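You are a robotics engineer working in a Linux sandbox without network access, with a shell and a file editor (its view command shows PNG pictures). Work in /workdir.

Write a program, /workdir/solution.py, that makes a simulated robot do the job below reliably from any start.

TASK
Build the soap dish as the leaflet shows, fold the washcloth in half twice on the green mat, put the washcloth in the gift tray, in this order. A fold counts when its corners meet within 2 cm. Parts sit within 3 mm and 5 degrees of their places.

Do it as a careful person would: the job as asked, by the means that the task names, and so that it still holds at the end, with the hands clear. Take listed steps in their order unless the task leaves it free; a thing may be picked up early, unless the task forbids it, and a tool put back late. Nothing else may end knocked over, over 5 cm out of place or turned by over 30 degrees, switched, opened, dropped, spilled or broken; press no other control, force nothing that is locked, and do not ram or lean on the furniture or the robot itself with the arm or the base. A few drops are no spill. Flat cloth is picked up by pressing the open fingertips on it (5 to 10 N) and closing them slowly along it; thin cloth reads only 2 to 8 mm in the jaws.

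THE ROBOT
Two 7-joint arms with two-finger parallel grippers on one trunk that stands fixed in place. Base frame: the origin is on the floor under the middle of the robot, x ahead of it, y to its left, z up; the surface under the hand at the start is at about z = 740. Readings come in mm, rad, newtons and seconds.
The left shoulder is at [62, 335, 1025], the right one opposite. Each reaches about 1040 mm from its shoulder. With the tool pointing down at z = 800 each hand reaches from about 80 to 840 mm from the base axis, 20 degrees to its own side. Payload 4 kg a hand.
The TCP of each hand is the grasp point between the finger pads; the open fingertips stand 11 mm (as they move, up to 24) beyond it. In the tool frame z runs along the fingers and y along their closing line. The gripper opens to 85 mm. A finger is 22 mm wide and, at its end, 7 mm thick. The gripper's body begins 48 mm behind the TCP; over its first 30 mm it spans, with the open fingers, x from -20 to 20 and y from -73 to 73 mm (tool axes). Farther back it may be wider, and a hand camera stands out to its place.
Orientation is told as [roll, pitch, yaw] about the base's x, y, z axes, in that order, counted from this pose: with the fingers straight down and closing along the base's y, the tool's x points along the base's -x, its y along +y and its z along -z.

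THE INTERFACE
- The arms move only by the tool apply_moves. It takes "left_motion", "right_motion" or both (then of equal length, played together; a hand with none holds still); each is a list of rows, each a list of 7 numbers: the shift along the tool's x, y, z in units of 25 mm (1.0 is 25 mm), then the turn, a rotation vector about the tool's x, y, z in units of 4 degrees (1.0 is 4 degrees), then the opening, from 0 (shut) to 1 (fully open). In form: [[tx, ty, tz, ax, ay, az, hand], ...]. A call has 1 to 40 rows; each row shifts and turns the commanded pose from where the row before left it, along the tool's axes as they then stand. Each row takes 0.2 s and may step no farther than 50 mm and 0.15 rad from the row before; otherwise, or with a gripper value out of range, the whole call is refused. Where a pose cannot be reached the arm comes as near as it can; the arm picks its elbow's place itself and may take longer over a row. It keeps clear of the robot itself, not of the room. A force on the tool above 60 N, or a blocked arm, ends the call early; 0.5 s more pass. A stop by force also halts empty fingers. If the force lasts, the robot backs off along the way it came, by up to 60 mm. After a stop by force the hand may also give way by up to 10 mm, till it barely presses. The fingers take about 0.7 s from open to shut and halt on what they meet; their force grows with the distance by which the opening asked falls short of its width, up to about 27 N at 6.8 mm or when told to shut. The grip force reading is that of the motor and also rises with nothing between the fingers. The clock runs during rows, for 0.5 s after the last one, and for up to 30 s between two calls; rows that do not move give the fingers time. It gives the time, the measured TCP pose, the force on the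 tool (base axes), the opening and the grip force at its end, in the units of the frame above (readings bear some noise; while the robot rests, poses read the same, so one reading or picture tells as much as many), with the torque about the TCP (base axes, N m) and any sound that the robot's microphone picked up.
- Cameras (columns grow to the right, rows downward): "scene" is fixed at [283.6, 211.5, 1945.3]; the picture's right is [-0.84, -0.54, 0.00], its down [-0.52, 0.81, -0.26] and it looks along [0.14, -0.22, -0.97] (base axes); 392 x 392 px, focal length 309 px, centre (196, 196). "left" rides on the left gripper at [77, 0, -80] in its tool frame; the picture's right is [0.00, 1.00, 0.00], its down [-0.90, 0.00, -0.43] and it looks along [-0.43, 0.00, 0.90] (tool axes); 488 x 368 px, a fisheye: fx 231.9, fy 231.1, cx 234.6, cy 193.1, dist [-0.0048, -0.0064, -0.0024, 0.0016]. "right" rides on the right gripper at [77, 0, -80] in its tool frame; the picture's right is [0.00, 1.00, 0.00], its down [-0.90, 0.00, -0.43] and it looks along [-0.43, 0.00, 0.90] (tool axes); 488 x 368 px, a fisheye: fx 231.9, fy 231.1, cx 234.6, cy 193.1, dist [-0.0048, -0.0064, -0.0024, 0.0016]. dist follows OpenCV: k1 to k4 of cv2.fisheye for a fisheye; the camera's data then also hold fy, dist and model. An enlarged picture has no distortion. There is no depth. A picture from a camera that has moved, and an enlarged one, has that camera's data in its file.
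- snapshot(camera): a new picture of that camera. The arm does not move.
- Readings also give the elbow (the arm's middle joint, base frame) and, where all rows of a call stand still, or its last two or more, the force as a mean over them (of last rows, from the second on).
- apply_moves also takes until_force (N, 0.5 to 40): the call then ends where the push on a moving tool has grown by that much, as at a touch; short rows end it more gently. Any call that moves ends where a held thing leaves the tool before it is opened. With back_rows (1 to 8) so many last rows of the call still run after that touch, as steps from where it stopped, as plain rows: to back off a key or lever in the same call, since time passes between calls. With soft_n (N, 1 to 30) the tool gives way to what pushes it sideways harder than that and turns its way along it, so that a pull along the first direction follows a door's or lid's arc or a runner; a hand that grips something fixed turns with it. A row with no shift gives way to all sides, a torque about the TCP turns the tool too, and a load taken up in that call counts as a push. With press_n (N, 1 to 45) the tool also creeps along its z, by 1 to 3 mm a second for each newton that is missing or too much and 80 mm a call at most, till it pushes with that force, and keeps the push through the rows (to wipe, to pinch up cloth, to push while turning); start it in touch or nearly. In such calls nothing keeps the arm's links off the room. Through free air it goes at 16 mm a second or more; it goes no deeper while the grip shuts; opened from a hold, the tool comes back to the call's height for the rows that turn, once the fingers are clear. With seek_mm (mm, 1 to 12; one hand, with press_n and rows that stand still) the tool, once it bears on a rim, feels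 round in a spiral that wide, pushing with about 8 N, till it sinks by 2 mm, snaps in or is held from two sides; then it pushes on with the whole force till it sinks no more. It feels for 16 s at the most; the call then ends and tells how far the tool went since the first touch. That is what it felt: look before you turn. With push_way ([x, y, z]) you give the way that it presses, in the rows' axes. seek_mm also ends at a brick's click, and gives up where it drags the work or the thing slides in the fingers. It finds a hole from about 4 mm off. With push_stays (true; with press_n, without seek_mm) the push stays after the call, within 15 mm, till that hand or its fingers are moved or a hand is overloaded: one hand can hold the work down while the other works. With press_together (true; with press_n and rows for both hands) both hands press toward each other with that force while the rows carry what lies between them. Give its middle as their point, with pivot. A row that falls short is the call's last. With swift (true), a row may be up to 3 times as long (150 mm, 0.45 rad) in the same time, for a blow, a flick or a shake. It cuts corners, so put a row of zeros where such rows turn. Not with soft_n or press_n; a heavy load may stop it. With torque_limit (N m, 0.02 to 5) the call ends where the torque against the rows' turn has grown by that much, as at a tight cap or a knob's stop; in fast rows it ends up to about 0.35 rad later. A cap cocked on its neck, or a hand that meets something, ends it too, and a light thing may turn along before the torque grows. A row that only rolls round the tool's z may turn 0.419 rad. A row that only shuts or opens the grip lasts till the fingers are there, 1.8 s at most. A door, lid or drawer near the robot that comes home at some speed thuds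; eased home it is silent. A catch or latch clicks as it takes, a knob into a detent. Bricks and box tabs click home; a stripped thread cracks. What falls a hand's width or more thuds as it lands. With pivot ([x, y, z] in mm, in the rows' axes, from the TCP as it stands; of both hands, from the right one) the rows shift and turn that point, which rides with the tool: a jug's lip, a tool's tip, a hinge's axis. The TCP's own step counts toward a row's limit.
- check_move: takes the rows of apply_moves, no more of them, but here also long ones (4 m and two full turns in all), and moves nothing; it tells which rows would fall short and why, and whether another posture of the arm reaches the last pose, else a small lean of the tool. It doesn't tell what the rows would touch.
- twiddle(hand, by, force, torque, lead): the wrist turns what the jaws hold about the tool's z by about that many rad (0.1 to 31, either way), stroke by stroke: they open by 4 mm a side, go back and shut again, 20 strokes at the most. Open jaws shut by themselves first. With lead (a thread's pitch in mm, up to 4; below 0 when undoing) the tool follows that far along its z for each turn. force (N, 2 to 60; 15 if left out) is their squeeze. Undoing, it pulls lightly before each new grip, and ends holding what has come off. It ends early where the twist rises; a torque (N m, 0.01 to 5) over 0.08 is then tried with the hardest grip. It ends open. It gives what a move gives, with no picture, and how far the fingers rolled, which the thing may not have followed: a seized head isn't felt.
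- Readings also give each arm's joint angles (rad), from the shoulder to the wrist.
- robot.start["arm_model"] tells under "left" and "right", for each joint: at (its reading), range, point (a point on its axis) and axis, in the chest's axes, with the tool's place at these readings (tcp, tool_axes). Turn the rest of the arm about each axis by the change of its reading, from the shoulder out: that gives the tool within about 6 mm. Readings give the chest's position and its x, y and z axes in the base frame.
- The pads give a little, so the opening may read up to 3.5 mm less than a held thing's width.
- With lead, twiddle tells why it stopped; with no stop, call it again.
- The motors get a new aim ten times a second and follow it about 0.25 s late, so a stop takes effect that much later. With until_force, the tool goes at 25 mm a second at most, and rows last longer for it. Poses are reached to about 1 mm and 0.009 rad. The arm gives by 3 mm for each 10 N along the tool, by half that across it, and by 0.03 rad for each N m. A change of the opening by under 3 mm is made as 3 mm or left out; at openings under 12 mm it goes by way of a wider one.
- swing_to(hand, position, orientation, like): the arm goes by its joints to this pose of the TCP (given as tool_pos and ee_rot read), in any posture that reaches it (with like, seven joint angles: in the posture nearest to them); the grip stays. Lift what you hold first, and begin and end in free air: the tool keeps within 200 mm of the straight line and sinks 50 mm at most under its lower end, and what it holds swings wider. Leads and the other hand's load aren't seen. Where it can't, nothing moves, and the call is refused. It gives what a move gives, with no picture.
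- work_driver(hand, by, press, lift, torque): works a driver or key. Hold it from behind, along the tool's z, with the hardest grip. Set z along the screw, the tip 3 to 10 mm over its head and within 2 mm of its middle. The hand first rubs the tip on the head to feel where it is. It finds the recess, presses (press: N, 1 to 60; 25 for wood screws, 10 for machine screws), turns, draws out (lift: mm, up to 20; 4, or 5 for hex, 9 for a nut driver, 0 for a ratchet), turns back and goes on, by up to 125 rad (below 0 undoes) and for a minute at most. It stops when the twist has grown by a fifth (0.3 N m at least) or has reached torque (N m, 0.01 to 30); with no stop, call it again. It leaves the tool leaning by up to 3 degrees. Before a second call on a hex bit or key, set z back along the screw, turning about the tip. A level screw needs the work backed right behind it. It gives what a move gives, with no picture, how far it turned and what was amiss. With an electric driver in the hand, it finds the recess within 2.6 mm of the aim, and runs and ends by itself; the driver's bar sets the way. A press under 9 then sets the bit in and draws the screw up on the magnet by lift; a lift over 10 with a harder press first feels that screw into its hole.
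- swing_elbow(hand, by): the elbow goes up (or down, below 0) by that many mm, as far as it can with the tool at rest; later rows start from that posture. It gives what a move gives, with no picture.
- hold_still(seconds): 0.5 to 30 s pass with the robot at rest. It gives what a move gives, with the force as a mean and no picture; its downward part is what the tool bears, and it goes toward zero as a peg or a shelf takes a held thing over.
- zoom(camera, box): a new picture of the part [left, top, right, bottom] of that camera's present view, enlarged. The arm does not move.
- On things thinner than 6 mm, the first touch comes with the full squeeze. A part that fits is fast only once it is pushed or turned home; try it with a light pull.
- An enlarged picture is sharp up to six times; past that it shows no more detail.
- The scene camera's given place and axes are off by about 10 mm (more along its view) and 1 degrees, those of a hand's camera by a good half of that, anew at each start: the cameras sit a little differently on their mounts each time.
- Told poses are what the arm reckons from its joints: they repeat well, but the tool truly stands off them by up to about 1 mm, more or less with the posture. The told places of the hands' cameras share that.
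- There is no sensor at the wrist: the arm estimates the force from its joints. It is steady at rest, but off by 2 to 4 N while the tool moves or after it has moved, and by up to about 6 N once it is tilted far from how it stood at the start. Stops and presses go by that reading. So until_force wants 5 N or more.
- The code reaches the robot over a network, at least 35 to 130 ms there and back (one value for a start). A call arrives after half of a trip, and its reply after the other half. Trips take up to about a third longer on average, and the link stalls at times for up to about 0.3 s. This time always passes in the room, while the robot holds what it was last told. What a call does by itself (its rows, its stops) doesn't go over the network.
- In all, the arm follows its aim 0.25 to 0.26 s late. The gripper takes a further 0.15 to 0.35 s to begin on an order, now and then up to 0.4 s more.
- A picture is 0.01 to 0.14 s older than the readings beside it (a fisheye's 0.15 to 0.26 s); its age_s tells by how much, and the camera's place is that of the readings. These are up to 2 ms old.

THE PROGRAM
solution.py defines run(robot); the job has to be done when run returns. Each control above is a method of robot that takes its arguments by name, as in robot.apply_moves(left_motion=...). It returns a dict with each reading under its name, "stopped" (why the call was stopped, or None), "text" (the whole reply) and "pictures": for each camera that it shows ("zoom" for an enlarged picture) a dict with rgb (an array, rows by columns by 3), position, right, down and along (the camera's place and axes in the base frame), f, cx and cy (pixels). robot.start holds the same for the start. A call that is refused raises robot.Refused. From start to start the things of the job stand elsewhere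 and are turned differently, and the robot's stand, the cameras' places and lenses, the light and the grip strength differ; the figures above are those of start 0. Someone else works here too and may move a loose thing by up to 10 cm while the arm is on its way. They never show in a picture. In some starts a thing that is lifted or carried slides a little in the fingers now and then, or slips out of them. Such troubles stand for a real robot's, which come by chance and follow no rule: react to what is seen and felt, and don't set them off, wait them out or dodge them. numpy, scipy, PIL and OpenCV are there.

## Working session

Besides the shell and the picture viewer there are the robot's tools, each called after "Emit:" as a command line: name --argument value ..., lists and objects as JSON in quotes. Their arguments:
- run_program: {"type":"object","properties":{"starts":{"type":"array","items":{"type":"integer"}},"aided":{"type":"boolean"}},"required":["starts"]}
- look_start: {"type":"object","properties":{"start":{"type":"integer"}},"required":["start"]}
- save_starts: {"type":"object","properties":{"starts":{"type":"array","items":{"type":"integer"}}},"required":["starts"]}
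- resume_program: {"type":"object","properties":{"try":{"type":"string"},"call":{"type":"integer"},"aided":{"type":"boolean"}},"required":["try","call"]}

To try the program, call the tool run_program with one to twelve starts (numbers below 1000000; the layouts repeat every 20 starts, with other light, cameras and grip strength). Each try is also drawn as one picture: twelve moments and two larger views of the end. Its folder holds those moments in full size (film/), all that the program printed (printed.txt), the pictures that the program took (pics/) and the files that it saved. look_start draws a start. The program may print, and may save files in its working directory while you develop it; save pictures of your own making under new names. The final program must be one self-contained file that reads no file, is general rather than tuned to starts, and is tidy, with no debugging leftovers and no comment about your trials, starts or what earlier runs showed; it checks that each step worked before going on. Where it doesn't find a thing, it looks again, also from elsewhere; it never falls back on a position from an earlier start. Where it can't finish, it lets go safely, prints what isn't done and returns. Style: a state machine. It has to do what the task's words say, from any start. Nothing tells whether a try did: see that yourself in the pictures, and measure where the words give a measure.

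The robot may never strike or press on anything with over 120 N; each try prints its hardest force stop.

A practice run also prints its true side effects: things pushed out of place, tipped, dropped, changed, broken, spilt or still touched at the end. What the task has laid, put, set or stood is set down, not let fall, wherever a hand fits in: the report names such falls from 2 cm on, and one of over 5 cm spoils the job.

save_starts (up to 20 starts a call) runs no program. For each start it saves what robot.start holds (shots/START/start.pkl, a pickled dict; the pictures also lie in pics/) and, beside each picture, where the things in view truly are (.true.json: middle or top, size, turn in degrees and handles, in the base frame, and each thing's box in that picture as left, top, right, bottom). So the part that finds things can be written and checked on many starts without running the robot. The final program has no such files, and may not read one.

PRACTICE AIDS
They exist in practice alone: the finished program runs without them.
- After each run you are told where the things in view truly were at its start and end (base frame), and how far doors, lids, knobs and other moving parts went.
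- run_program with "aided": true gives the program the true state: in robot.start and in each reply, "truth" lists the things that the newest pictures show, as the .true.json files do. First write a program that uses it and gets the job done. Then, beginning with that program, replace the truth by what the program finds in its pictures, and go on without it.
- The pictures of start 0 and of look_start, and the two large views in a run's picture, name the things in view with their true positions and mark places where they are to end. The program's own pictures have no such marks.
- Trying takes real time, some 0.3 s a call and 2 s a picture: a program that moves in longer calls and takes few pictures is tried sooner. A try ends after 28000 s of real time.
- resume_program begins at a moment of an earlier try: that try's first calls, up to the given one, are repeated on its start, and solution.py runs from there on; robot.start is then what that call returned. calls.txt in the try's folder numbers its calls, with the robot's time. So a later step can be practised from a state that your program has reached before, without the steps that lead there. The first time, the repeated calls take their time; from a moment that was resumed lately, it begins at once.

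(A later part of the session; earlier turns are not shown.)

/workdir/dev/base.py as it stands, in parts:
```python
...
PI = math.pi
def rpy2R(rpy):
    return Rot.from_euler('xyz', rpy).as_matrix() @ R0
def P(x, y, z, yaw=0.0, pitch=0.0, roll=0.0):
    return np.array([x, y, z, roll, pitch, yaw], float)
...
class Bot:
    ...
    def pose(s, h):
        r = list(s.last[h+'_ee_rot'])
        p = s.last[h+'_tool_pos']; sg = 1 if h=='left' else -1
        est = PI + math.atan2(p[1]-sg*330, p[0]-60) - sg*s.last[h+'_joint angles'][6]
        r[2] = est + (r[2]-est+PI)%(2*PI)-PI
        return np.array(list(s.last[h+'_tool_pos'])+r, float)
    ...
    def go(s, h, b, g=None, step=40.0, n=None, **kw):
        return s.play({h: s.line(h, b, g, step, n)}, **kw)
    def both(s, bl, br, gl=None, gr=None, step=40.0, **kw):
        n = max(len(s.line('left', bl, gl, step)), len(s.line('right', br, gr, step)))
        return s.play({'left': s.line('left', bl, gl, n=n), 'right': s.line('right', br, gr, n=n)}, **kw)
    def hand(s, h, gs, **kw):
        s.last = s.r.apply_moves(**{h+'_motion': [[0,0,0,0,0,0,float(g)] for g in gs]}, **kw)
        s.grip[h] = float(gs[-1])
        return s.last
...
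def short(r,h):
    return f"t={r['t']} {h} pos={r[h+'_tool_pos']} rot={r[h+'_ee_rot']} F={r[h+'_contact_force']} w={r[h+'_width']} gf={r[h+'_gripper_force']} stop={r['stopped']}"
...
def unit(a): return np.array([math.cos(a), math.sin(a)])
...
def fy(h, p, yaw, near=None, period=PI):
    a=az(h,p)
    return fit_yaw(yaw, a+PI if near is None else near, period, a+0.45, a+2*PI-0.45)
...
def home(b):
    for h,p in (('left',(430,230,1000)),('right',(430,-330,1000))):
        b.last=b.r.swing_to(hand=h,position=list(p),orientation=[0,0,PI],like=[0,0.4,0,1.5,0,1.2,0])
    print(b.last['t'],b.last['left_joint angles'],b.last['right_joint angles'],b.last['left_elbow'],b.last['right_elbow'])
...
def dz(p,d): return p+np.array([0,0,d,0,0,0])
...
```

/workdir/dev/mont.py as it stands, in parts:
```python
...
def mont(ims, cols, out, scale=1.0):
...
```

View /workdir/v/a.png

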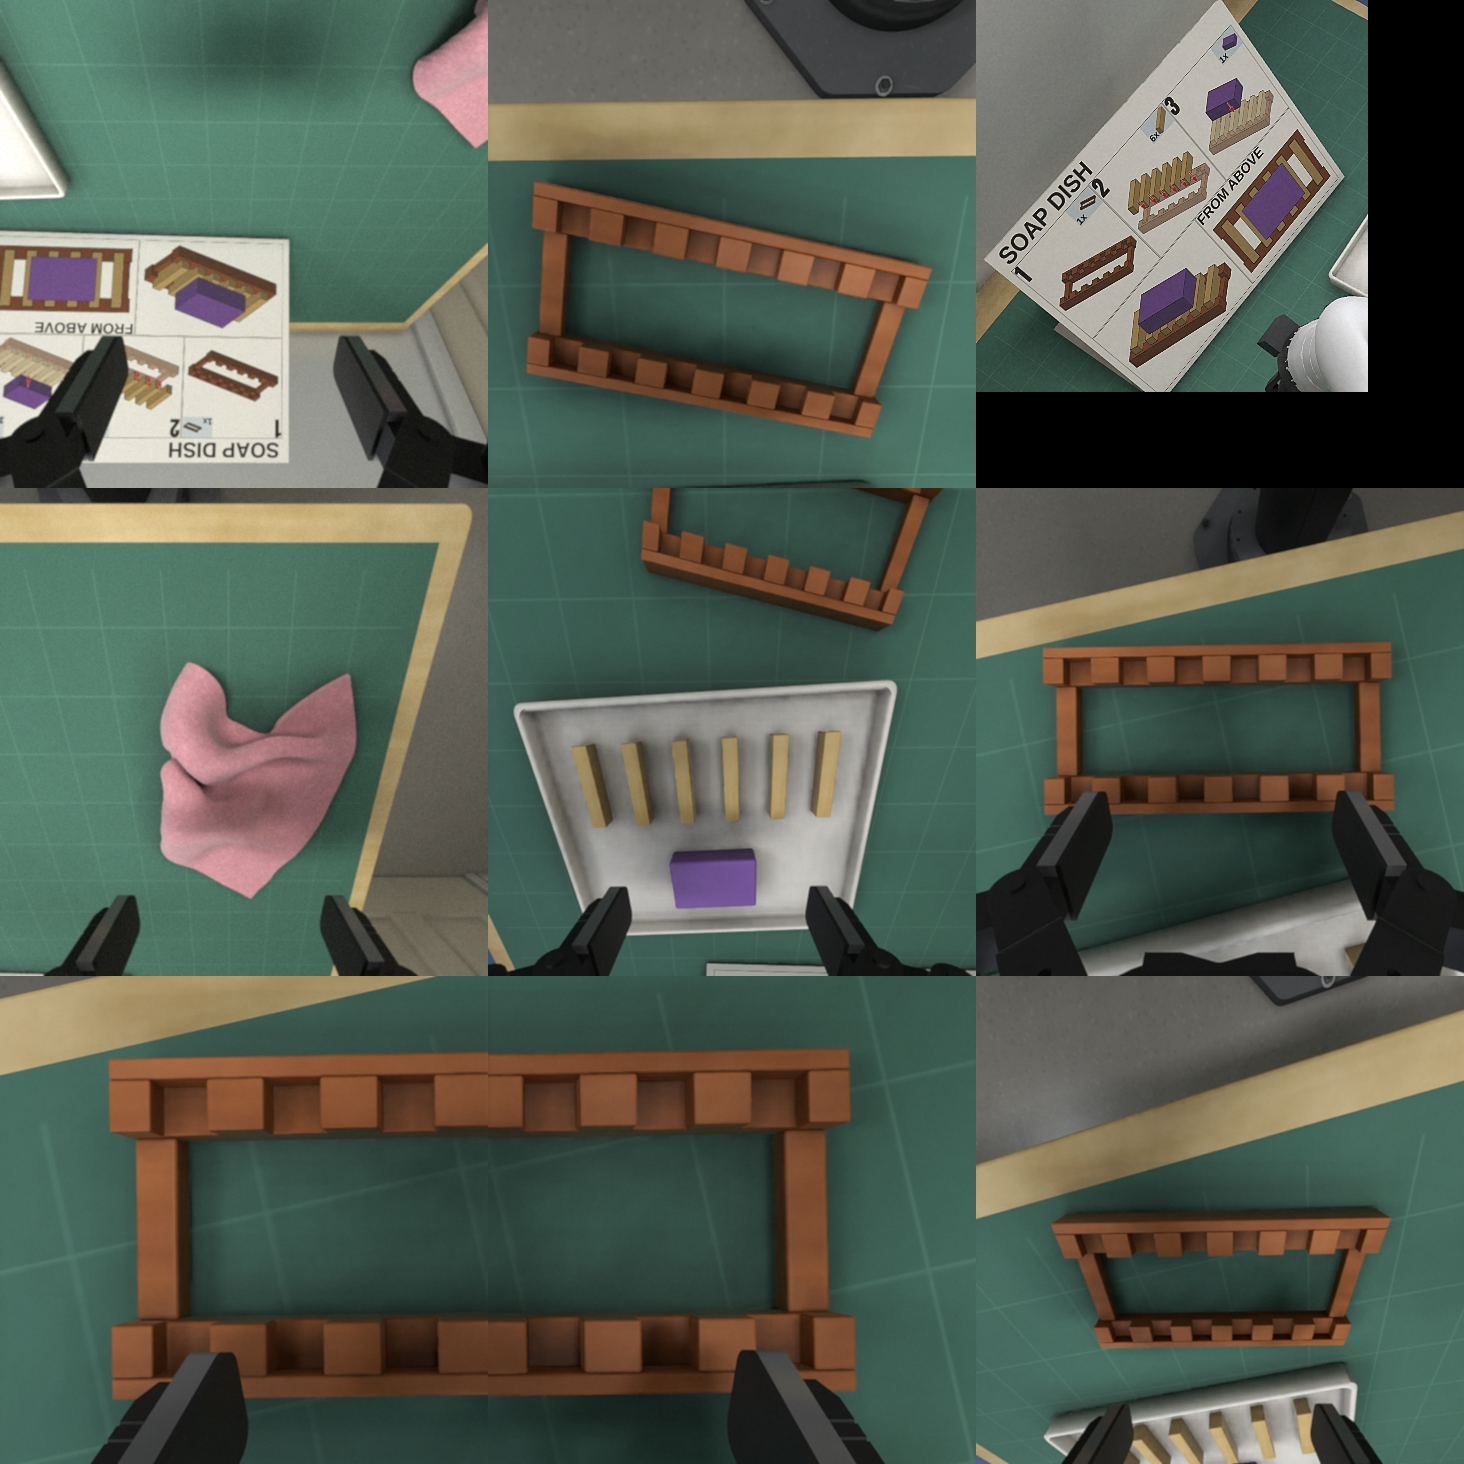

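View /workdir/v/b.png

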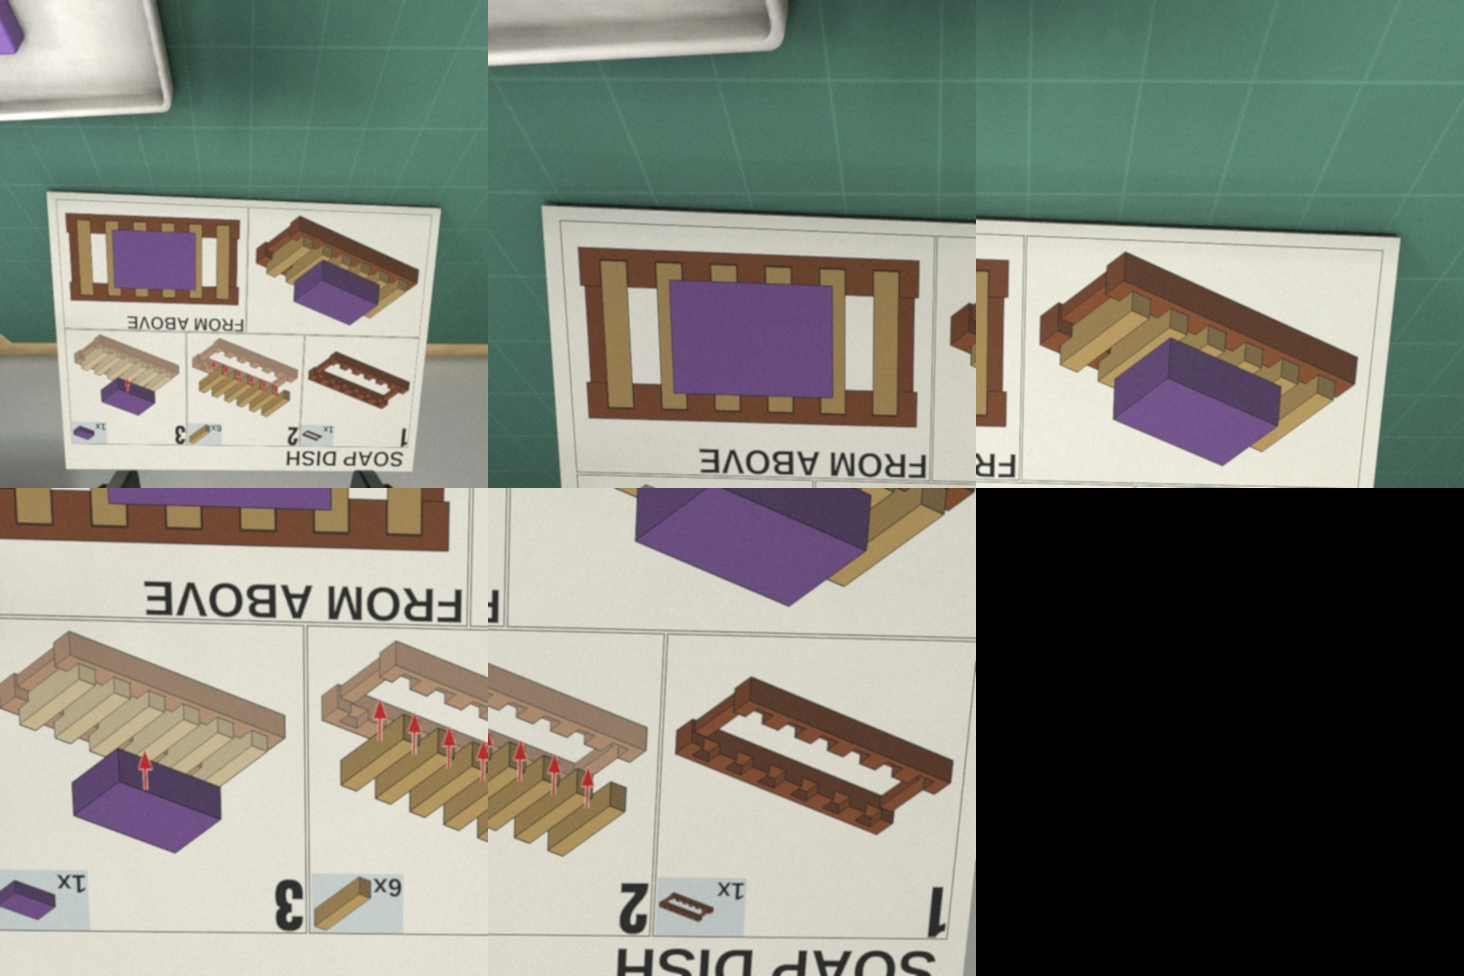

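```bash
cd /workdir && cat > dev/e2.py <<'EOF'
import pickle
def run(robot):
    b = Bot(robot); T=robot.start['truth']
    fr=[t for t in T if t['name']=='soap dish frame'][0]
    sl=[t for t in T if t['name']=='wooden slat']
    so=[t for t in T if 'soap bar' in t['name']][0]
    tr=[t for t in T if t['name']=='gift tray'][0]
    data={'truth':T,'pics':{}}
    def shot(name,box):
        r=b.r.zoom(camera='right',box=box) if box else b.r.snapshot(camera='right')
        p=dict(list(r['pictures'].values())[0]); p['pose']=b.pose('right'); p['width']=b.last['right_width']; data['pics'][name]=p
    home(b)
    b.both(P(380,330,1000,PI),P(430,-300,1020,PI))
    shot('survey',None); shot('surveyz',[234-170,10,234+170,350])
    F=np.array(fr['centre'][:2]); fa=math.radians(fr['yaw'])
    y0=fy('right',F,fa+PI/2)
    for i,(dy,pi,h) in enumerate([(0,0,150),(0,0.35,190),(1.5,0.1,160),(-1.5,0.1,160),(0,-0.2,170)]):
        Q=rpy2R([0,pi,y0+dy]); d=Q@np.array([-0.25,0,0.97])
        eye=np.array([*F,757])-d*h/abs(d[2])
        p=P(*(eye-Q@np.array([77,0,-80.])),y0+dy,pi)
        b.go('right',p)
        shot(f'frame{i}',[234-140,150-140,234+140,150+140])
    S=np.array(sl[0]['centre'][:2]); sa=math.radians(sl[0]['yaw']); ys=fy('right',S,sa)
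    Tc=np.array(tr['top'][:2])
    b.go('right',P(*(Tc+unit(ys)*10),900,ys))
    shot('tray',[234-160,10,234+160,330])
    b.go('right',P(*S,815,ys),0.4)
    shot('hover',[234-100,110,234+100,310])
    b.go('right',P(*S,776,ys),step=15)
    shot('down',[234-100,130,234+100,330])
    r=b.hand('right',[0]); print(short(r,'right'))
    shot('grip',[234-100,130,234+100,330])
    b.go('right',P(*S,830,ys),step=20)
    shot('lift',[234-100,130,234+100,330])
    u=unit(y0+PI/2)
    b.go('right',P(*(F+u*13),830,y0))
    r=b.go('right',P(*(F+u*13),795,y0),step=15); print(short(r,'right'))
    shot('over',[234-100,130,234+100,330]); shot('overw',[234-170,20,234+170,360]); shot('overf',None)
    r=b.go('right',P(*(F+u*13),775,y0),n=12,until_force=5); print(r['text'])
    shot('in',[234-100,130,234+100,330])
    if b.pose('right')[2]>784:
        b.last=r=b.r.apply_moves(right_motion=[[0,0,0,0,0,0,0]]*10,press_n=8,seek_mm=4); print(r['text'])
        shot('seek',[234-100,130,234+100,330])
    r=b.hand('right',[0.22]*3); print(short(r,'right'))
    b.go('right',dz(b.pose('right'),50),step=15)
    shot('after',[234-150,30,234+150,330])
    pickle.dump(data,open('data.pkl','wb'))
EOF
cat dev/base.py dev/e2.py > solution.py
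```

```text
(no output)
```

Emit:
run_program --starts '[0,1,2,3,4,10]' --aided true

```text
start 0: the program ran to its end; ended at 50 s after 35 calls; force stops 0; side effects: none; picture: runs/011_start0/film.png
truly, at the start (base frame, mm): soap dish frame middle [432.0, -258.0, 748.0], turned -102.0 degrees; wooden slat middle [583.0, -214.0, 754.0], turned -177.0 degrees; wooden slat middle [585.0, -252.0, 754.0], turned -177.0 degrees; wooden slat middle [587.0, -290.0, 754.0], turned -177.0 degrees; wooden slat middle [589.0, -328.0, 754.0], turned -177.0 degrees; wooden slat middle [591.0, -366.0, 754.0], turned -177.0 degrees; wooden slat middle [592.0, -404.0, 754.0], turned -177.0 degrees; violet soap bar middle [681.0, -305.0, 757.0], turned -87.0 degrees; washcloth middle [547.0, 248.0, 758.0], its own corners [[599.0, 202.0, 743.0], [500.0, 245.0, 743.0], [451.0, 346.0, 752.0], [683.0, 275.0, 745.0]], 44% lying open; green mat top [734.0, -80.0, 740.0], turned 90.0 degrees; gift tray top [634.0, -307.0, 745.0], turned -87.0 degrees; gift tray middle [634.0, -307.0, 752.0], turned -87.0 degrees; wing nut middle [661.0, -650.0, 758.0], turned -180.0 degrees
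truly, at the end (base frame, mm): soap dish frame middle [432.0, -258.0, 748.0], turned -102.0 degrees; wooden slat middle [430.0, -270.0, 759.0], turned 168.0 degrees; wooden slat middle [585.0, -252.0, 754.0], turned -177.0 degrees; wooden slat middle [587.0, -290.0, 754.0], turned -177.0 degrees; wooden slat middle [589.0, -328.0, 754.0], turned -177.0 degrees; wooden slat middle [591.0, -366.0, 754.0], turned -177.0 degrees; wooden slat middle [592.0, -404.0, 754.0], turned -177.0 degrees; violet soap bar middle [681.0, -305.0, 757.0], turned -87.0 degrees; washcloth middle [547.0, 248.0, 758.0], its own corners [[599.0, 202.0, 743.0], [500.0, 245.0, 743.0], [451.0, 346.0, 752.0], [683.0, 275.0, 745.0]], 44% lying open; green mat top [734.0, -80.0, 740.0], turned 90.0 degrees; gift tray top [634.0, -307.0, 745.0], turned -87.0 degrees; gift tray middle [634.0, -307.0, 752.0], turned -87.0 degrees
16.0 [0.25, 0.23, -0.01, 1.751, 0.0, 1.164, -0.262] [-0.222, 0.211, -0.265, 1.785, 0.061, 1.152, -0.066] [153.9, 311.0, 1435.0] [143.1, -354.9, 1436.8]
t=39.3 right pos=[583.0, -213.2, 776.1] rot=[-0.002, 0.007, -3.095] F=[0.4, -0.1, 2.2] w=11.9 gf=27.2 stop=None
t=43.5 right pos=[429.7, -269.8, 795.0] rot=[0.0, 0.0, 2.932] F=[0.6, -1.0, 1.2] w=11.9 gf=26.6 stop=None
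t: 46.4
left_tool_pos: [379.6, 329.6, 999.8]
left_ee_rot: [-0.003, 0.004, 3.14]
left_contact_force: [0.5, -0.8, -0.5]
left_torque: [0.16, 0.09, 0.1]
left_width: 85.1
left_gripper_force: 0.1
left_joint angles: [0.07, 0.08, 0.075, 1.934, -0.002, 1.124, 0.009]
left_elbow: [94.1, 332.8, 1444.2]
right_tool_pos: [429.7, -270.6, 781.5]
right_ee_rot: [0.0, 0.0, 2.93]
right_contact_force: [-0.3, -0.8, 1.8]
right_torque: [0.17, 0.1, 0.21]
right_width: 11.9
right_gripper_force: 26.7
right_joint angles: [-0.094, 0.632, -0.347, 2.082, 0.435, 0.497, -0.789]
right_elbow: [305.0, -359.0, 1365.9]
right joints allow a turn about the tool's z of: [3.84, -4.538]
chest position: [0.0, -0.0, 1024.9]
chest axes: [[1.0, 0.0, 0.0], [0.0, 1.0, 0.0], [0.0, 0.0, 1.0]]
stopped in row 10 (right hand): the force on the tool changed by as much as was asked; the commanded pose now lies on the row's line, as far along as the tool got
t=48.5 right pos=[429.7, -270.6, 781.5] rot=[0.0, 0.002, 2.93] F=[0.0, -1.0, 1.1] w=18.8 gf=0.1 stop=None

start 1: the program ran to its end; ended at 55 s after 35 calls; force stops 0; side effects: none; picture: runs/011_start1/film.png
truly, at the start (base frame, mm): soap dish frame middle [333.0, -227.0, 748.0], turned -94.0 degrees; wooden slat middle [530.0, -197.0, 754.0], turned 168.0 degrees; wooden slat middle [522.0, -235.0, 754.0], turned 168.0 degrees; wooden slat middle [515.0, -272.0, 754.0], turned 168.0 degrees; wooden slat middle [507.0, -309.0, 754.0], turned 168.0 degrees; wooden slat middle [500.0, -346.0, 754.0], turned 168.0 degrees; wooden slat middle [492.0, -384.0, 754.0], turned 168.0 degrees; violet soap bar middle [602.0, -309.0, 757.0], turned -102.0 degrees; washcloth middle [467.0, 223.0, 758.0], its own corners [[523.0, 183.0, 743.0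], [420.0, 212.0, 743.0], [359.0, 307.0, 748.0], [596.0, 271.0, 744.0]], 44% lying open; green mat top [634.0, -80.0, 740.0], turned 90.0 degrees; gift tray top [556.0, -300.0, 745.0], turned -102.0 degrees; gift tray middle [556.0, -300.0, 752.0], turned -102.0 degrees; leaflet middle [845.0, -6.0, 873.0], turned -86.0 degrees; wing nut middle [561.0, -650.0, 758.0], turned -180.0 degrees; short wall middle [709.0, -650.0, 773.0], turned -180.0 degrees
truly, at the end (base frame, mm): soap dish frame middle [334.0, -227.0, 748.0], turned -94.0 degrees; wooden slat middle [333.0, -240.0, 759.0], turned 176.0 degrees; wooden slat middle [522.0, -235.0, 754.0], turned 168.0 degrees; wooden slat middle [515.0, -272.0, 754.0], turned 168.0 degrees; wooden slat middle [507.0, -309.0, 754.0], turned 168.0 degrees; wooden slat middle [500.0, -346.0, 754.0], turned 168.0 degrees; wooden slat middle [492.0, -384.0, 754.0], turned 168.0 degrees; violet soap bar middle [602.0, -309.0, 757.0], turned -102.0 degrees; washcloth middle [467.0, 223.0, 758.0], its own corners [[523.0, 183.0, 743.0], [420.0, 212.0, 743.0], [359.0, 307.0, 748.0], [596.0, 271.0, 744.0]], 44% lying open; green mat top [634.0, -80.0, 740.0], turned 90.0 degrees; gift tray top [556.0, -300.0, 745.0], turned -102.0 degrees; gift tray middle [556.0, -300.0, 752.0], turned -102.0 degrees
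17.2 [0.255, 0.229, -0.01, 1.751, 0.007, 1.164, -0.267] [-0.243, 0.211, -0.291, 1.785, 0.068, 1.152, -0.07] [153.9, 310.9, 1435.0] [143.1, -355.8, 1436.8]
  !! right hand out of reach, approached as far as the arm can: row 2 (row 2: joint 4 at its end (1 is at the shoulder); short by 8.0 mm and 0.087 rad)
t=43.6 right pos=[529.8, -197.1, 775.5] rot=[-0.002, -0.002, 2.93] F=[-0.5, -0.5, 0.9] w=12.0 gf=22.6 stop=None
t=48.1 right pos=[332.3, -240.0, 794.9] rot=[0.003, 0.0, 3.075] F=[-0.4, -0.8, 1.0] w=12.0 gf=23.2 stop=None
t: 51.3
left_tool_pos: [380.0, 330.0, 999.4]
left_ee_rot: [0.002, 0.002, 3.14]
left_contact_force: [0.4, 0.3, 1.7]
left_torque: [-0.08, 0.11, -0.06]
left_width: 85.3
left_gripper_force: 0.1
left_joint angles: [0.066, 0.082, 0.079, 1.932, -0.009, 1.126, 0.017]
left_elbow: [95.9, 333.0, 1444.1]
right_tool_pos: [333.0, -239.8, 780.6]
right_ee_rot: [-0.003, -0.002, 3.075]
right_contact_force: [-1.7, -0.8, 1.7]
right_torque: [0.11, -0.31, 0.04]
right_width: 12.0
right_gripper_force: 22.7
right_joint angles: [0.133, 0.524, -0.232, 2.36, 0.394, 0.293, -0.782]
right_elbow: [268.1, -308.2, 1390.2]
right joints allow a turn about the tool's z of: [4.014, -4.887]
chest position: [-0.2, 0.1, 1024.8]
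chest axes: [[1.0, 0.0, 0.0], [0.0, 1.0, 0.0], [0.0, 0.0, 1.0]]
stopped in row 11 (right hand): the force on the tool changed by as much as was asked; the commanded pose now lies on the row's line, as far along as the tool got
t=53.0 right pos=[333.0, -239.8, 780.6] rot=[-0.003, -0.002, 3.075] F=[-1.6, -0.7, 1.3] w=19.2 gf=0.1 stop=None

start 2: the program ran to its end; ended at 56 s after 37 calls; force stops 0; side effects: none; picture: runs/011_start2/film.png
truly, at the start (base frame, mm): soap dish frame middle [411.0, -317.0, 748.0], turned -86.0 degrees; wooden slat middle [729.0, -369.0, 754.0], turned 88.0 degrees; wooden slat middle [691.0, -368.0, 754.0], turned 88.0 degrees; wooden slat middle [653.0, -366.0, 754.0], turned 88.0 degrees; wooden slat middle [615.0, -365.0, 754.0], turned 88.0 degrees; wooden slat middle [577.0, -364.0, 754.0], turned 88.0 degrees; wooden slat middle [539.0, -363.0, 754.0], turned 88.0 degrees; violet soap bar middle [631.0, -459.0, 757.0], turned 178.0 degrees; washcloth middle [625.0, 111.0, 760.0], its own corners [[663.0, 51.0, 743.0], [581.0, 118.0, 743.0], [564.0, 231.0, 749.0], [749.0, 118.0, 745.0]], 41% lying open; green mat top [734.0, -180.0, 740.0], turned 90.0 degrees; gift tray top [632.0, -412.0, 745.0], turned 178.0 degrees; gift tray middle [632.0, -412.0, 752.0], turned 178.0 degrees; wing nut middle [661.0, -750.0, 758.0], turned -180.0 degrees
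truly, at the end (base frame, mm): soap dish frame middle [411.0, -317.0, 748.0], turned -86.0 degrees; wooden slat middle [440.0, -328.0, 763.0], turned -176.0 degrees; wooden slat middle [691.0, -368.0, 754.0], turned 88.0 degrees; wooden slat middle [653.0, -366.0, 754.0], turned 88.0 degrees; wooden slat middle [615.0, -365.0, 754.0], turned 88.0 degrees; wooden slat middle [577.0, -364.0, 754.0], turned 88.0 degrees; wooden slat middle [539.0, -363.0, 754.0], turned 88.0 degrees; violet soap bar middle [631.0, -459.0, 757.0], turned 178.0 degrees; washcloth middle [625.0, 111.0, 760.0], its own corners [[663.0, 51.0, 743.0], [581.0, 118.0, 743.0], [564.0, 231.0, 749.0], [749.0, 118.0, 745.0]], 41% lying open; green mat top [734.0, -180.0, 740.0], turned 90.0 degrees; gift tray top [632.0, -412.0, 745.0], turned 178.0 degrees; gift tray middle [632.0, -412.0, 752.0], turned 178.0 degrees
0.243, 1.787, 0.054, 1.15, -0.052] [154.1, 311.0, 1435.2] [142.1, -352.9, 1437.1]
  !! right hand out of reach, approached as far as the arm can: row 3 (row 3: joint 4 at its end (1 is at the shoulder); short by 7.0 mm and 0.087 rad)
t=41.2 right pos=[729.5, -368.3, 776.5] rot=[-0.001, -0.002, 1.53] F=[0.3, 0.4, 0.9] w=12.0 gf=33.0 stop=None
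t=47.1 right pos=[410.6, -329.0, 794.3] rot=[0.0, -0.002, -3.068] F=[-0.6, 0.6, 0.1] w=12.0 gf=32.2 stop=None
t: 49.2
left_tool_pos: [380.5, 330.7, 999.7]
left_ee_rot: [0.002, 0.0, 3.133]
left_contact_force: [-0.9, 0.5, 0.7]
left_torque: [0.05, -0.18, -0.02]
left_width: 85.2
left_gripper_force: 0.0
left_joint angles: [0.065, 0.084, 0.08, 1.929, -0.009, 1.127, 0.026]
left_elbow: [96.1, 333.0, 1444.1]
right_tool_pos: [411.9, -329.9, 787.6]
right_ee_rot: [0.0, 0.0, -3.07]
right_contact_force: [0.5, 0.8, 1.7]
right_torque: [-0.18, 0.21, -0.31]
right_width: 12.0
right_gripper_force: 33.1
right_joint angles: [-0.239, 0.585, -0.321, 2.15, 0.401, 0.464, -0.321]
right_elbow: [281.8, -389.8, 1377.0]
right joints allow a turn about the tool's z of: [4.363, -4.189]
chest position: [-0.1, -0.0, 1024.8]
chest axes: [[1.0, 0.0, 0.0], [0.0, 1.0, 0.0], [0.0, 0.0, 1.0]]
stopped in row 7 (right hand): the force on the tool changed by as much as was asked; the commanded pose now lies on the row's line, as far along as the tool got
t: 53.1
left_tool_pos: [380.5, 330.7, 999.7]
left_ee_rot: [0.002, 0.0, 3.133]
left_contact_force: [-0.8, 0.5, 0.8]
left_mean force: [-0.77, 0.41, 0.72]
left_torque: [0.04, -0.16, -0.03]
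left_width: 85.2
left_gripper_force: 0.1
left_joint angles: [0.065, 0.084, 0.08, 1.929, -0.009, 1.127, 0.026]
left_elbow: [96.1, 333.0, 1444.1]
right_tool_pos: [410.0, -330.1, 777.0]
right_ee_rot: [0.0, 0.059, -3.074]
right_contact_force: [0.1, 0.4, 0.4]
right_mean force: [-0.65, 0.51, 6.59]
right_torque: [-0.05, 0.06, 0.07]
right_width: 12.0
right_gripper_force: 33.4
right_joint angles: [-0.199, 0.581, -0.257, 2.224, 0.445, 0.321, -0.365]
right_elbow: [284.1, -381.1, 1376.9]
right joints allow a turn about the tool's z of: [4.363, -4.189]
the right tool went since the first touch: [-1.9, -0.1, -9.8]
chest position: [-0.1, -0.0, 1024.8]
chest axes: [[1.0, 0.0, 0.0], [0.0, 1.0, 0.0], [0.0, 0.0, 1.0]]
stopped in row 10 (right hand): it sank and bears again, or is held from two sides; the commanded pose is now the measured one
t=54.8 right pos=[410.0, -330.1, 777.0] rot=[0.0, 0.059, -3.074] F=[0.2, 0.4, 0.3] w=18.8 gf=0.0 stop=None

start 3: the program ran to its end; ended at 53 s after 35 calls; force stops 0; side effects: none; picture: runs/011_start3/film.png
truly, at the start (base frame, mm): soap dish frame middle [434.0, -207.0, 748.0], turned -100.0 degrees; wooden slat middle [574.0, -157.0, 754.0], turned 178.0 degrees; wooden slat middle [573.0, -195.0, 754.0], turned 178.0 degrees; wooden slat middle [572.0, -233.0, 754.0], turned 178.0 degrees; wooden slat middle [571.0, -271.0, 754.0], turned 178.0 degrees; wooden slat middle [570.0, -309.0, 754.0], turned 178.0 degrees; wooden slat middle [569.0, -347.0, 754.0], turned 178.0 degrees; violet soap bar middle [664.0, -255.0, 757.0], turned -92.0 degrees; washcloth middle [597.0, 313.0, 760.0], its own corners [[641.0, 257.0, 743.0], [552.0, 315.0, 743.0], [521.0, 425.0, 749.0], [722.0, 326.0, 745.0]], 41%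 lying open; green mat top [734.0, -30.0, 740.0], turned 90.0 degrees; gift tray top [617.0, -253.0, 745.0], turned -92.0 degrees; gift tray middle [617.0, -253.0, 752.0], turned -92.0 degrees; leaflet middle [903.0, 24.0, 873.0], turned -82.0 degrees
truly, at the end (base frame, mm): soap dish frame middle [434.0, -207.0, 748.0], turned -100.0 degrees; wooden slat middle [432.0, -219.0, 759.0], turned 170.0 degrees; wooden slat middle [573.0, -195.0, 754.0], turned 178.0 degrees; wooden slat middle [572.0, -233.0, 754.0], turned 178.0 degrees; wooden slat middle [571.0, -271.0, 754.0], turned 178.0 degrees; wooden slat middle [570.0, -309.0, 754.0], turned 178.0 degrees; wooden slat middle [569.0, -347.0, 754.0], turned 178.0 degrees; violet soap bar middle [664.0, -255.0, 757.0], turned -92.0 degrees; washcloth middle [597.0, 313.0, 760.0], its own corners [[641.0, 257.0, 743.0], [552.0, 315.0, 743.0], [521.0, 425.0, 749.0], [722.0, 326.0, 745.0]], 41% lying open; green mat top [734.0, -30.0, 740.0], turned 90.0 degrees; gift tray top [617.0, -253.0, 745.0], turned -92.0 degrees; gift tray middle [617.0, -253.0, 752.0], turned -92.0 degrees; wing nut middle [661.0, -600.0, 758.0], turned -180.0 degrees
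16.7 [0.19, 0.229, -0.086, 1.754, 0.021, 1.157, -0.281] [-0.269, 0.213, -0.318, 1.785, 0.068, 1.15, -0.073] [153.9, 317.1, 1435.0] [142.0, -359.0, 1435.9]
t=41.1 right pos=[574.2, -157.7, 776.2] rot=[-0.002, 0.003, 3.112] F=[-0.3, 1.5, 1.8] w=11.8 gf=23.4 stop=None
t=46.0 right pos=[432.1, -219.7, 794.8] rot=[-0.005, -0.005, 2.967] F=[-0.2, 1.4, 2.8] w=11.8 gf=23.1 stop=None
t: 49.1
left_tool_pos: [380.5, 329.6, 1000.5]
left_ee_rot: [0.002, 0.003, 3.14]
left_contact_force: [0.2, 0.0, 1.1]
left_torque: [0.0, 0.02, -0.18]
left_width: 85.1
left_gripper_force: 0.1
left_joint angles: [0.0, 0.084, 0.005, 1.929, -0.002, 1.127, 0.007]
left_elbow: [95.0, 334.8, 1443.8]
right_tool_pos: [432.2, -218.9, 781.6]
right_ee_rot: [0.003, -0.002, 2.967]
right_contact_force: [-1.3, 0.8, 3.2]
right_torque: [0.0, -0.09, 0.04]
right_width: 11.8
right_gripper_force: 23.9
right_joint angles: [0.051, 0.648, -0.335, 2.032, 0.408, 0.529, -0.853]
right_elbow: [312.0, -323.0, 1362.0]
right joints allow a turn about the tool's z of: [3.665, -4.712]
chest position: [-0.1, 0.0, 1024.7]
chest axes: [[1.0, 0.0, 0.0], [0.0, 1.0, 0.0], [0.0, 0.0, 1.0]]
stopped in row 10 (right hand): the force on the tool changed by as much as was asked; the commanded pose now lies on the row's line, as far along as the tool got
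t=51.4 right pos=[431.6, -220.3, 781.6] rot=[0.001, -0.002, 2.967] F=[-1.0, 1.4, 2.5] w=19.2 gf=0.0 stop=None

start 4: the program ran to its end; ended at 69 s after 37 calls; force stops 0; side effects: none; picture: runs/011_start4/film.png
truly, at the start (base frame, mm): soap dish frame middle [507.0, -84.0, 748.0], turned -89.0 degrees; wooden slat middle [628.0, -110.0, 754.0], turned -180.0 degrees; wooden slat middle [628.0, -148.0, 754.0], turned -180.0 degrees; wooden slat middle [628.0, -186.0, 754.0], turned -180.0 degrees; wooden slat middle [628.0, -224.0, 754.0], turned -180.0 degrees; wooden slat middle [628.0, -262.0, 754.0], turned -180.0 degrees; wooden slat middle [628.0, -300.0, 754.0], turned -180.0 degrees; violet soap bar middle [721.0, -205.0, 757.0], turned -90.0 degrees; washcloth middle [626.0, 342.0, 759.0], its own corners [[645.0, 274.0, 743.0], [563.0, 369.0, 744.0], [589.0, 466.0, 743.0], [735.0, 295.0, 744.0]], 37% lying open; green mat top [784.0, 20.0, 740.0], turned 90.0 degrees; gift tray top [674.0, -205.0, 745.0], turned -90.0 degrees; gift tray middle [674.0, -205.0, 752.0], turned -90.0 degrees
truly, at the end (base frame, mm): soap dish frame middle [508.0, -84.0, 748.0], turned -89.0 degrees; wooden slat middle [508.0, -97.0, 759.0], turned -179.0 degrees; wooden slat middle [628.0, -148.0, 754.0], turned -180.0 degrees; wooden slat middle [628.0, -186.0, 754.0], turned -180.0 degrees; wooden slat middle [628.0, -224.0, 754.0], turned -180.0 degrees; wooden slat middle [628.0, -262.0, 754.0], turned -180.0 degrees; wooden slat middle [628.0, -300.0, 754.0], turned -180.0 degrees; violet soap bar middle [721.0, -205.0, 757.0], turned -90.0 degrees; washcloth middle [626.0, 342.0, 759.0], its own corners [[645.0, 274.0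, 743.0], [563.0, 369.0, 744.0], [589.0, 466.0, 743.0], [735.0, 295.0, 744.0]], 37% lying open; green mat top [784.0, 20.0, 740.0], turned 90.0 degrees; gift tray top [674.0, -205.0, 745.0], turned -90.0 degrees; gift tray middle [674.0, -205.0, 752.0], turned -90.0 degrees
17.5 [0.257, 0.23, -0.003, 1.749, 0.0, 1.166, -0.257] [-0.257, 0.215, -0.304, 1.782, 0.066, 1.155, -0.068] [154.1, 311.0, 1433.9] [142.9, -357.9, 1436.0]
t=42.0 right pos=[627.8, -110.1, 775.3] rot=[-0.003, 0.002, -3.14] F=[0.2, -0.3, 2.9] w=12.0 gf=33.0 stop=None
t=46.0 right pos=[506.8, -96.4, 794.3] rot=[0.002, -0.002, -3.117] F=[1.2, 0.1, 0.6] w=12.0 gf=32.4 stop=None
t: 48.3
left_tool_pos: [379.6, 329.4, 999.5]
left_ee_rot: [-0.003, 0.004, -3.138]
left_contact_force: [0.8, -0.8, 0.6]
left_torque: [0.04, 0.19, 0.14]
left_width: 85.2
left_gripper_force: 0.1
left_joint angles: [0.08, 0.08, 0.084, 1.934, -0.003, 1.124, 0.002]
left_elbow: [95.0, 333.0, 1444.0]
right_tool_pos: [508.0, -96.8, 784.6]
right_ee_rot: [0.002, -0.002, -3.117]
right_contact_force: [1.1, -0.9, 1.8]
right_torque: [-0.08, 0.16, 0.01]
right_width: 12.0
right_gripper_force: 32.8
right_joint angles: [0.276, 0.806, -0.33, 1.62, 0.34, 0.777, -0.733]
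right_elbow: [352.1, -253.2, 1317.9]
right joints allow a turn about the tool's z of: [3.491, -4.363]
chest position: [-0.0, 0.1, 1024.8]
chest axes: [[1.0, 0.0, 0.0], [0.0, 1.0, 0.0], [0.0, 0.0, 1.0]]
stopped in row 8 (right hand): the force on the tool changed by as much as was asked; the commanded pose now lies on the row's line, as far along as the tool got
t: 65.5
left_tool_pos: [379.5, 329.4, 999.5]
left_ee_rot: [-0.003, 0.004, -3.138]
left_contact_force: [0.5, -0.6, 0.7]
left_mean force: [0.72, -0.76, 0.54]
left_torque: [0.02, 0.11, 0.16]
left_width: 85.2
left_gripper_force: 0.0
left_joint angles: [0.079, 0.08, 0.084, 1.934, -0.003, 1.124, 0.002]
left_elbow: [95.0, 333.0, 1444.0]
right_tool_pos: [507.5, -97.6, 780.3]
right_ee_rot: [-0.002, 0.005, -3.117]
right_contact_force: [3.1, -2.8, 10.1]
right_mean force: [0.19, -1.06, 9.11]
right_torque: [-0.05, 0.06, -0.13]
right_width: 12.0
right_gripper_force: 33.1
right_joint angles: [0.288, 0.806, -0.307, 1.634, 0.328, 0.749, -0.723]
right_elbow: [350.8, -249.9, 1318.1]
right joints allow a turn about the tool's z of: [3.491, -4.363]
the right tool went since the first touch: [-0.4, -0.9, -3.8]
chest position: [-0.1, 0.1, 1024.8]
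chest axes: [[1.0, 0.0, 0.0001], [0.0, 1.0, 0.0], [-0.0001, 0.0, 1.0]]
t=67.5 right pos=[507.4, -97.6, 780.4] rot=[-0.004, 0.004, -3.117] F=[0.4, -1.6, 1.4] w=18.9 gf=0.1 stop=None

start 10: the program ran to its end; ended at 52 s after 35 calls; force stops 0; side effects: none; picture: runs/011_start10/film.png
truly, at the start (base frame, mm): soap dish frame middle [537.0, -375.0, 748.0], turned -96.0 degrees; wooden slat middle [673.0, -272.0, 754.0], turned -175.0 degrees; wooden slat middle [676.0, -309.0, 754.0], turned -175.0 degrees; wooden slat middle [680.0, -347.0, 754.0], turned -175.0 degrees; wooden slat middle [683.0, -385.0, 754.0], turned -175.0 degrees; wooden slat middle [686.0, -423.0, 754.0], turned -175.0 degrees; wooden slat middle [689.0, -461.0, 754.0], turned -175.0 degrees; violet soap bar middle [774.0, -358.0, 757.0], turned -85.0 degrees; washcloth middle [702.0, 209.0, 760.0], its own corners [[723.0, 136.0, 743.0], [650.0, 234.0, 743.0], [668.0, 335.0, 743.0], [809.0, 149.0, 744.0]], 40% lying open; green mat top [834.0, -130.0, 740.0], turned 90.0 degrees; gift tray top [727.0, -362.0, 745.0], turned -85.0 degrees; gift tray middle [727.0, -362.0, 752.0], turned -85.0 degrees
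truly, at the end (base frame, mm): soap dish frame middle [537.0, -374.0, 748.0], turned -96.0 degrees; wooden slat middle [536.0, -387.0, 759.0], turned 174.0 degrees; wooden slat middle [676.0, -309.0, 754.0], turned -175.0 degrees; wooden slat middle [680.0, -347.0, 754.0], turned -175.0 degrees; wooden slat middle [683.0, -385.0, 754.0], turned -175.0 degrees; wooden slat middle [686.0, -423.0, 754.0], turned -175.0 degrees; wooden slat middle [689.0, -461.0, 754.0], turned -175.0 degrees; violet soap bar middle [774.0, -358.0, 757.0], turned -85.0 degrees; washcloth middle [702.0, 209.0, 760.0], its own corners [[723.0, 136.0, 743.0], [650.0, 234.0, 743.0], [668.0, 335.0, 743.0], [809.0, 149.0, 744.0]], 40% lying open; green mat top [834.0, -130.0, 740.0], turned 90.0 degrees; gift tray top [727.0, -362.0, 745.0], turned -85.0 degrees; gift tray middle [727.0, -362.0, 752.0], turned -85.0 degrees; wing nut middle [761.0, -700.0, 758.0], turned -180.0 degrees; wing nut middle [761.0, -750.0, 758.0], turned -180.0 degrees
16.7 [0.23, 0.229, -0.04, 1.752, 0.012, 1.162, -0.272] [-0.213, 0.209, -0.253, 1.785, 0.058, 1.154, -0.059] [154.0, 313.8, 1434.9] [143.2, -354.0, 1437.0]
t=41.6 right pos=[673.1, -270.7, 776.8] rot=[0.0, 0.004, -3.047] F=[-0.7, -0.6, -0.4] w=11.9 gf=28.0 stop=None
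t=45.7 right pos=[535.5, -388.8, 794.8] rot=[0.002, -0.004, 3.039] F=[-0.8, 1.3, 0.6] w=11.9 gf=28.0 stop=None
t: 48.9
left_tool_pos: [379.6, 329.9, 999.9]
left_ee_rot: [-0.002, 0.0, 3.142]
left_contact_force: [-1.0, -0.6, 1.3]
left_torque: [0.11, 0.01, -0.04]
left_width: 85.0
left_gripper_force: 0.0
left_joint angles: [0.044, 0.084, 0.051, 1.93, -0.003, 1.127, 0.009]
left_elbow: [95.9, 334.1, 1443.8]
right_tool_pos: [535.8, -387.5, 781.8]
right_ee_rot: [-0.003, 0.004, 3.03]
right_contact_force: [1.3, 0.3, -0.6]
right_torque: [0.03, 0.31, 0.04]
right_width: 11.9
right_gripper_force: 27.8
right_joint angles: [-0.288, 0.757, -0.255, 1.726, 0.271, 0.689, -0.22]
right_elbow: [333.9, -416.9, 1331.9]
right joints allow a turn about the tool's z of: [4.014, -4.014]
chest position: [-0.0, 0.1, 1024.7]
chest axes: [[1.0, 0.0, 0.0], [0.0, 1.0, 0.0], [0.0, 0.0, 1.0]]
stopped in row 12 (right hand): the force on the tool changed by as much as was asked; the commanded pose now lies on the row's line, as far along as the tool got
t=50.6 right pos=[535.8, -387.5, 781.7] rot=[-0.003, 0.004, 3.03] F=[1.5, 0.2, -0.9] w=18.9 gf=0.0 stop=None
```

```bash
cd /workdir && cat > dev/pk.py <<'EOF'
import sys,pickle,cv2,numpy as np
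sys.path.insert(0,'dev'); from mont import mont
run,scale,starts=sys.argv[1],float(sys.argv[2]),sys.argv[3].split(',')
names=sys.argv[4:]; ims=[]
for s in starts:
    d=pickle.load(open(f'runs/{run}_start{s}/data.pkl','rb'))
    for n in names: ims.append(d['pics'][n]['rgb'][...,::-1].copy() if n in d['pics'] else np.zeros((488,488,3),np.uint8))
mont(ims,len(names),'v/a.png',scale)
EOF
python3 dev/pk.py 011 0.66 0,2,4 hover grip lift over in after
```

```text
(no output)
```

View /workdir/v/a.png

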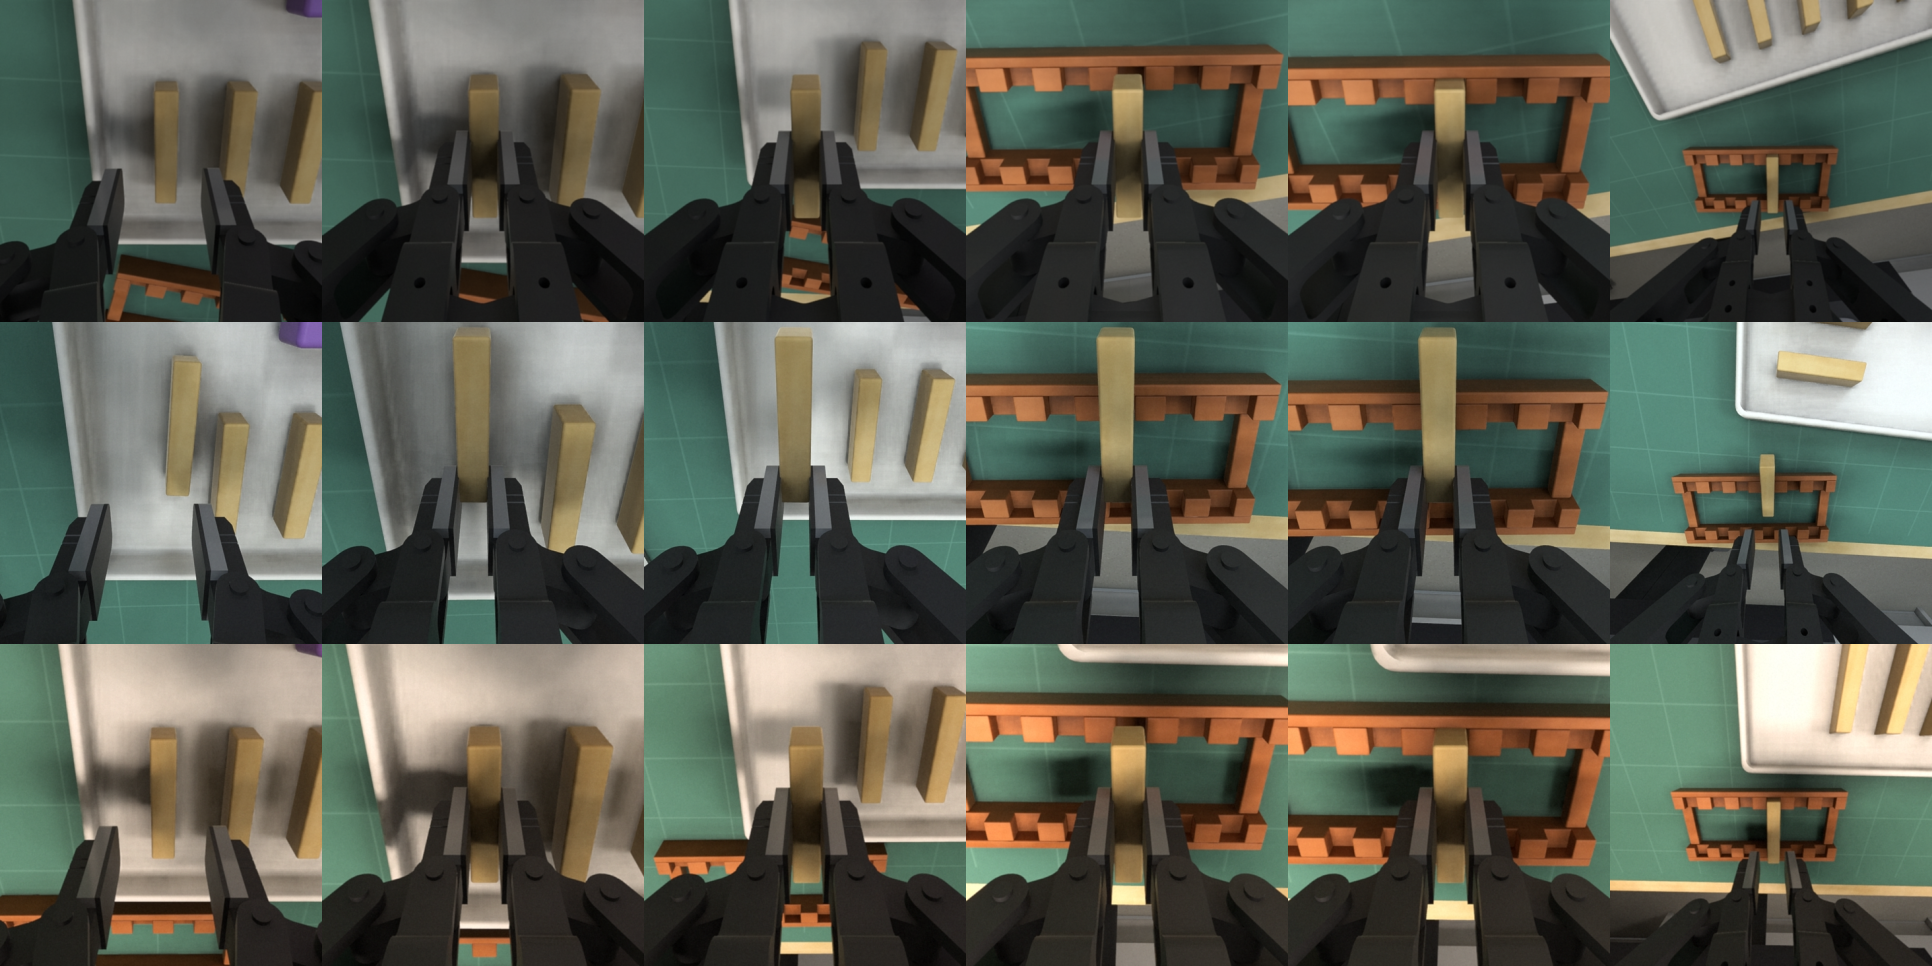

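```bash
cd /workdir && python3 dev/pk.py 011 0.66 1,3,10 surveyz frame0 frame1 frame2 frame3 frame4
```

```text
(no output)
```

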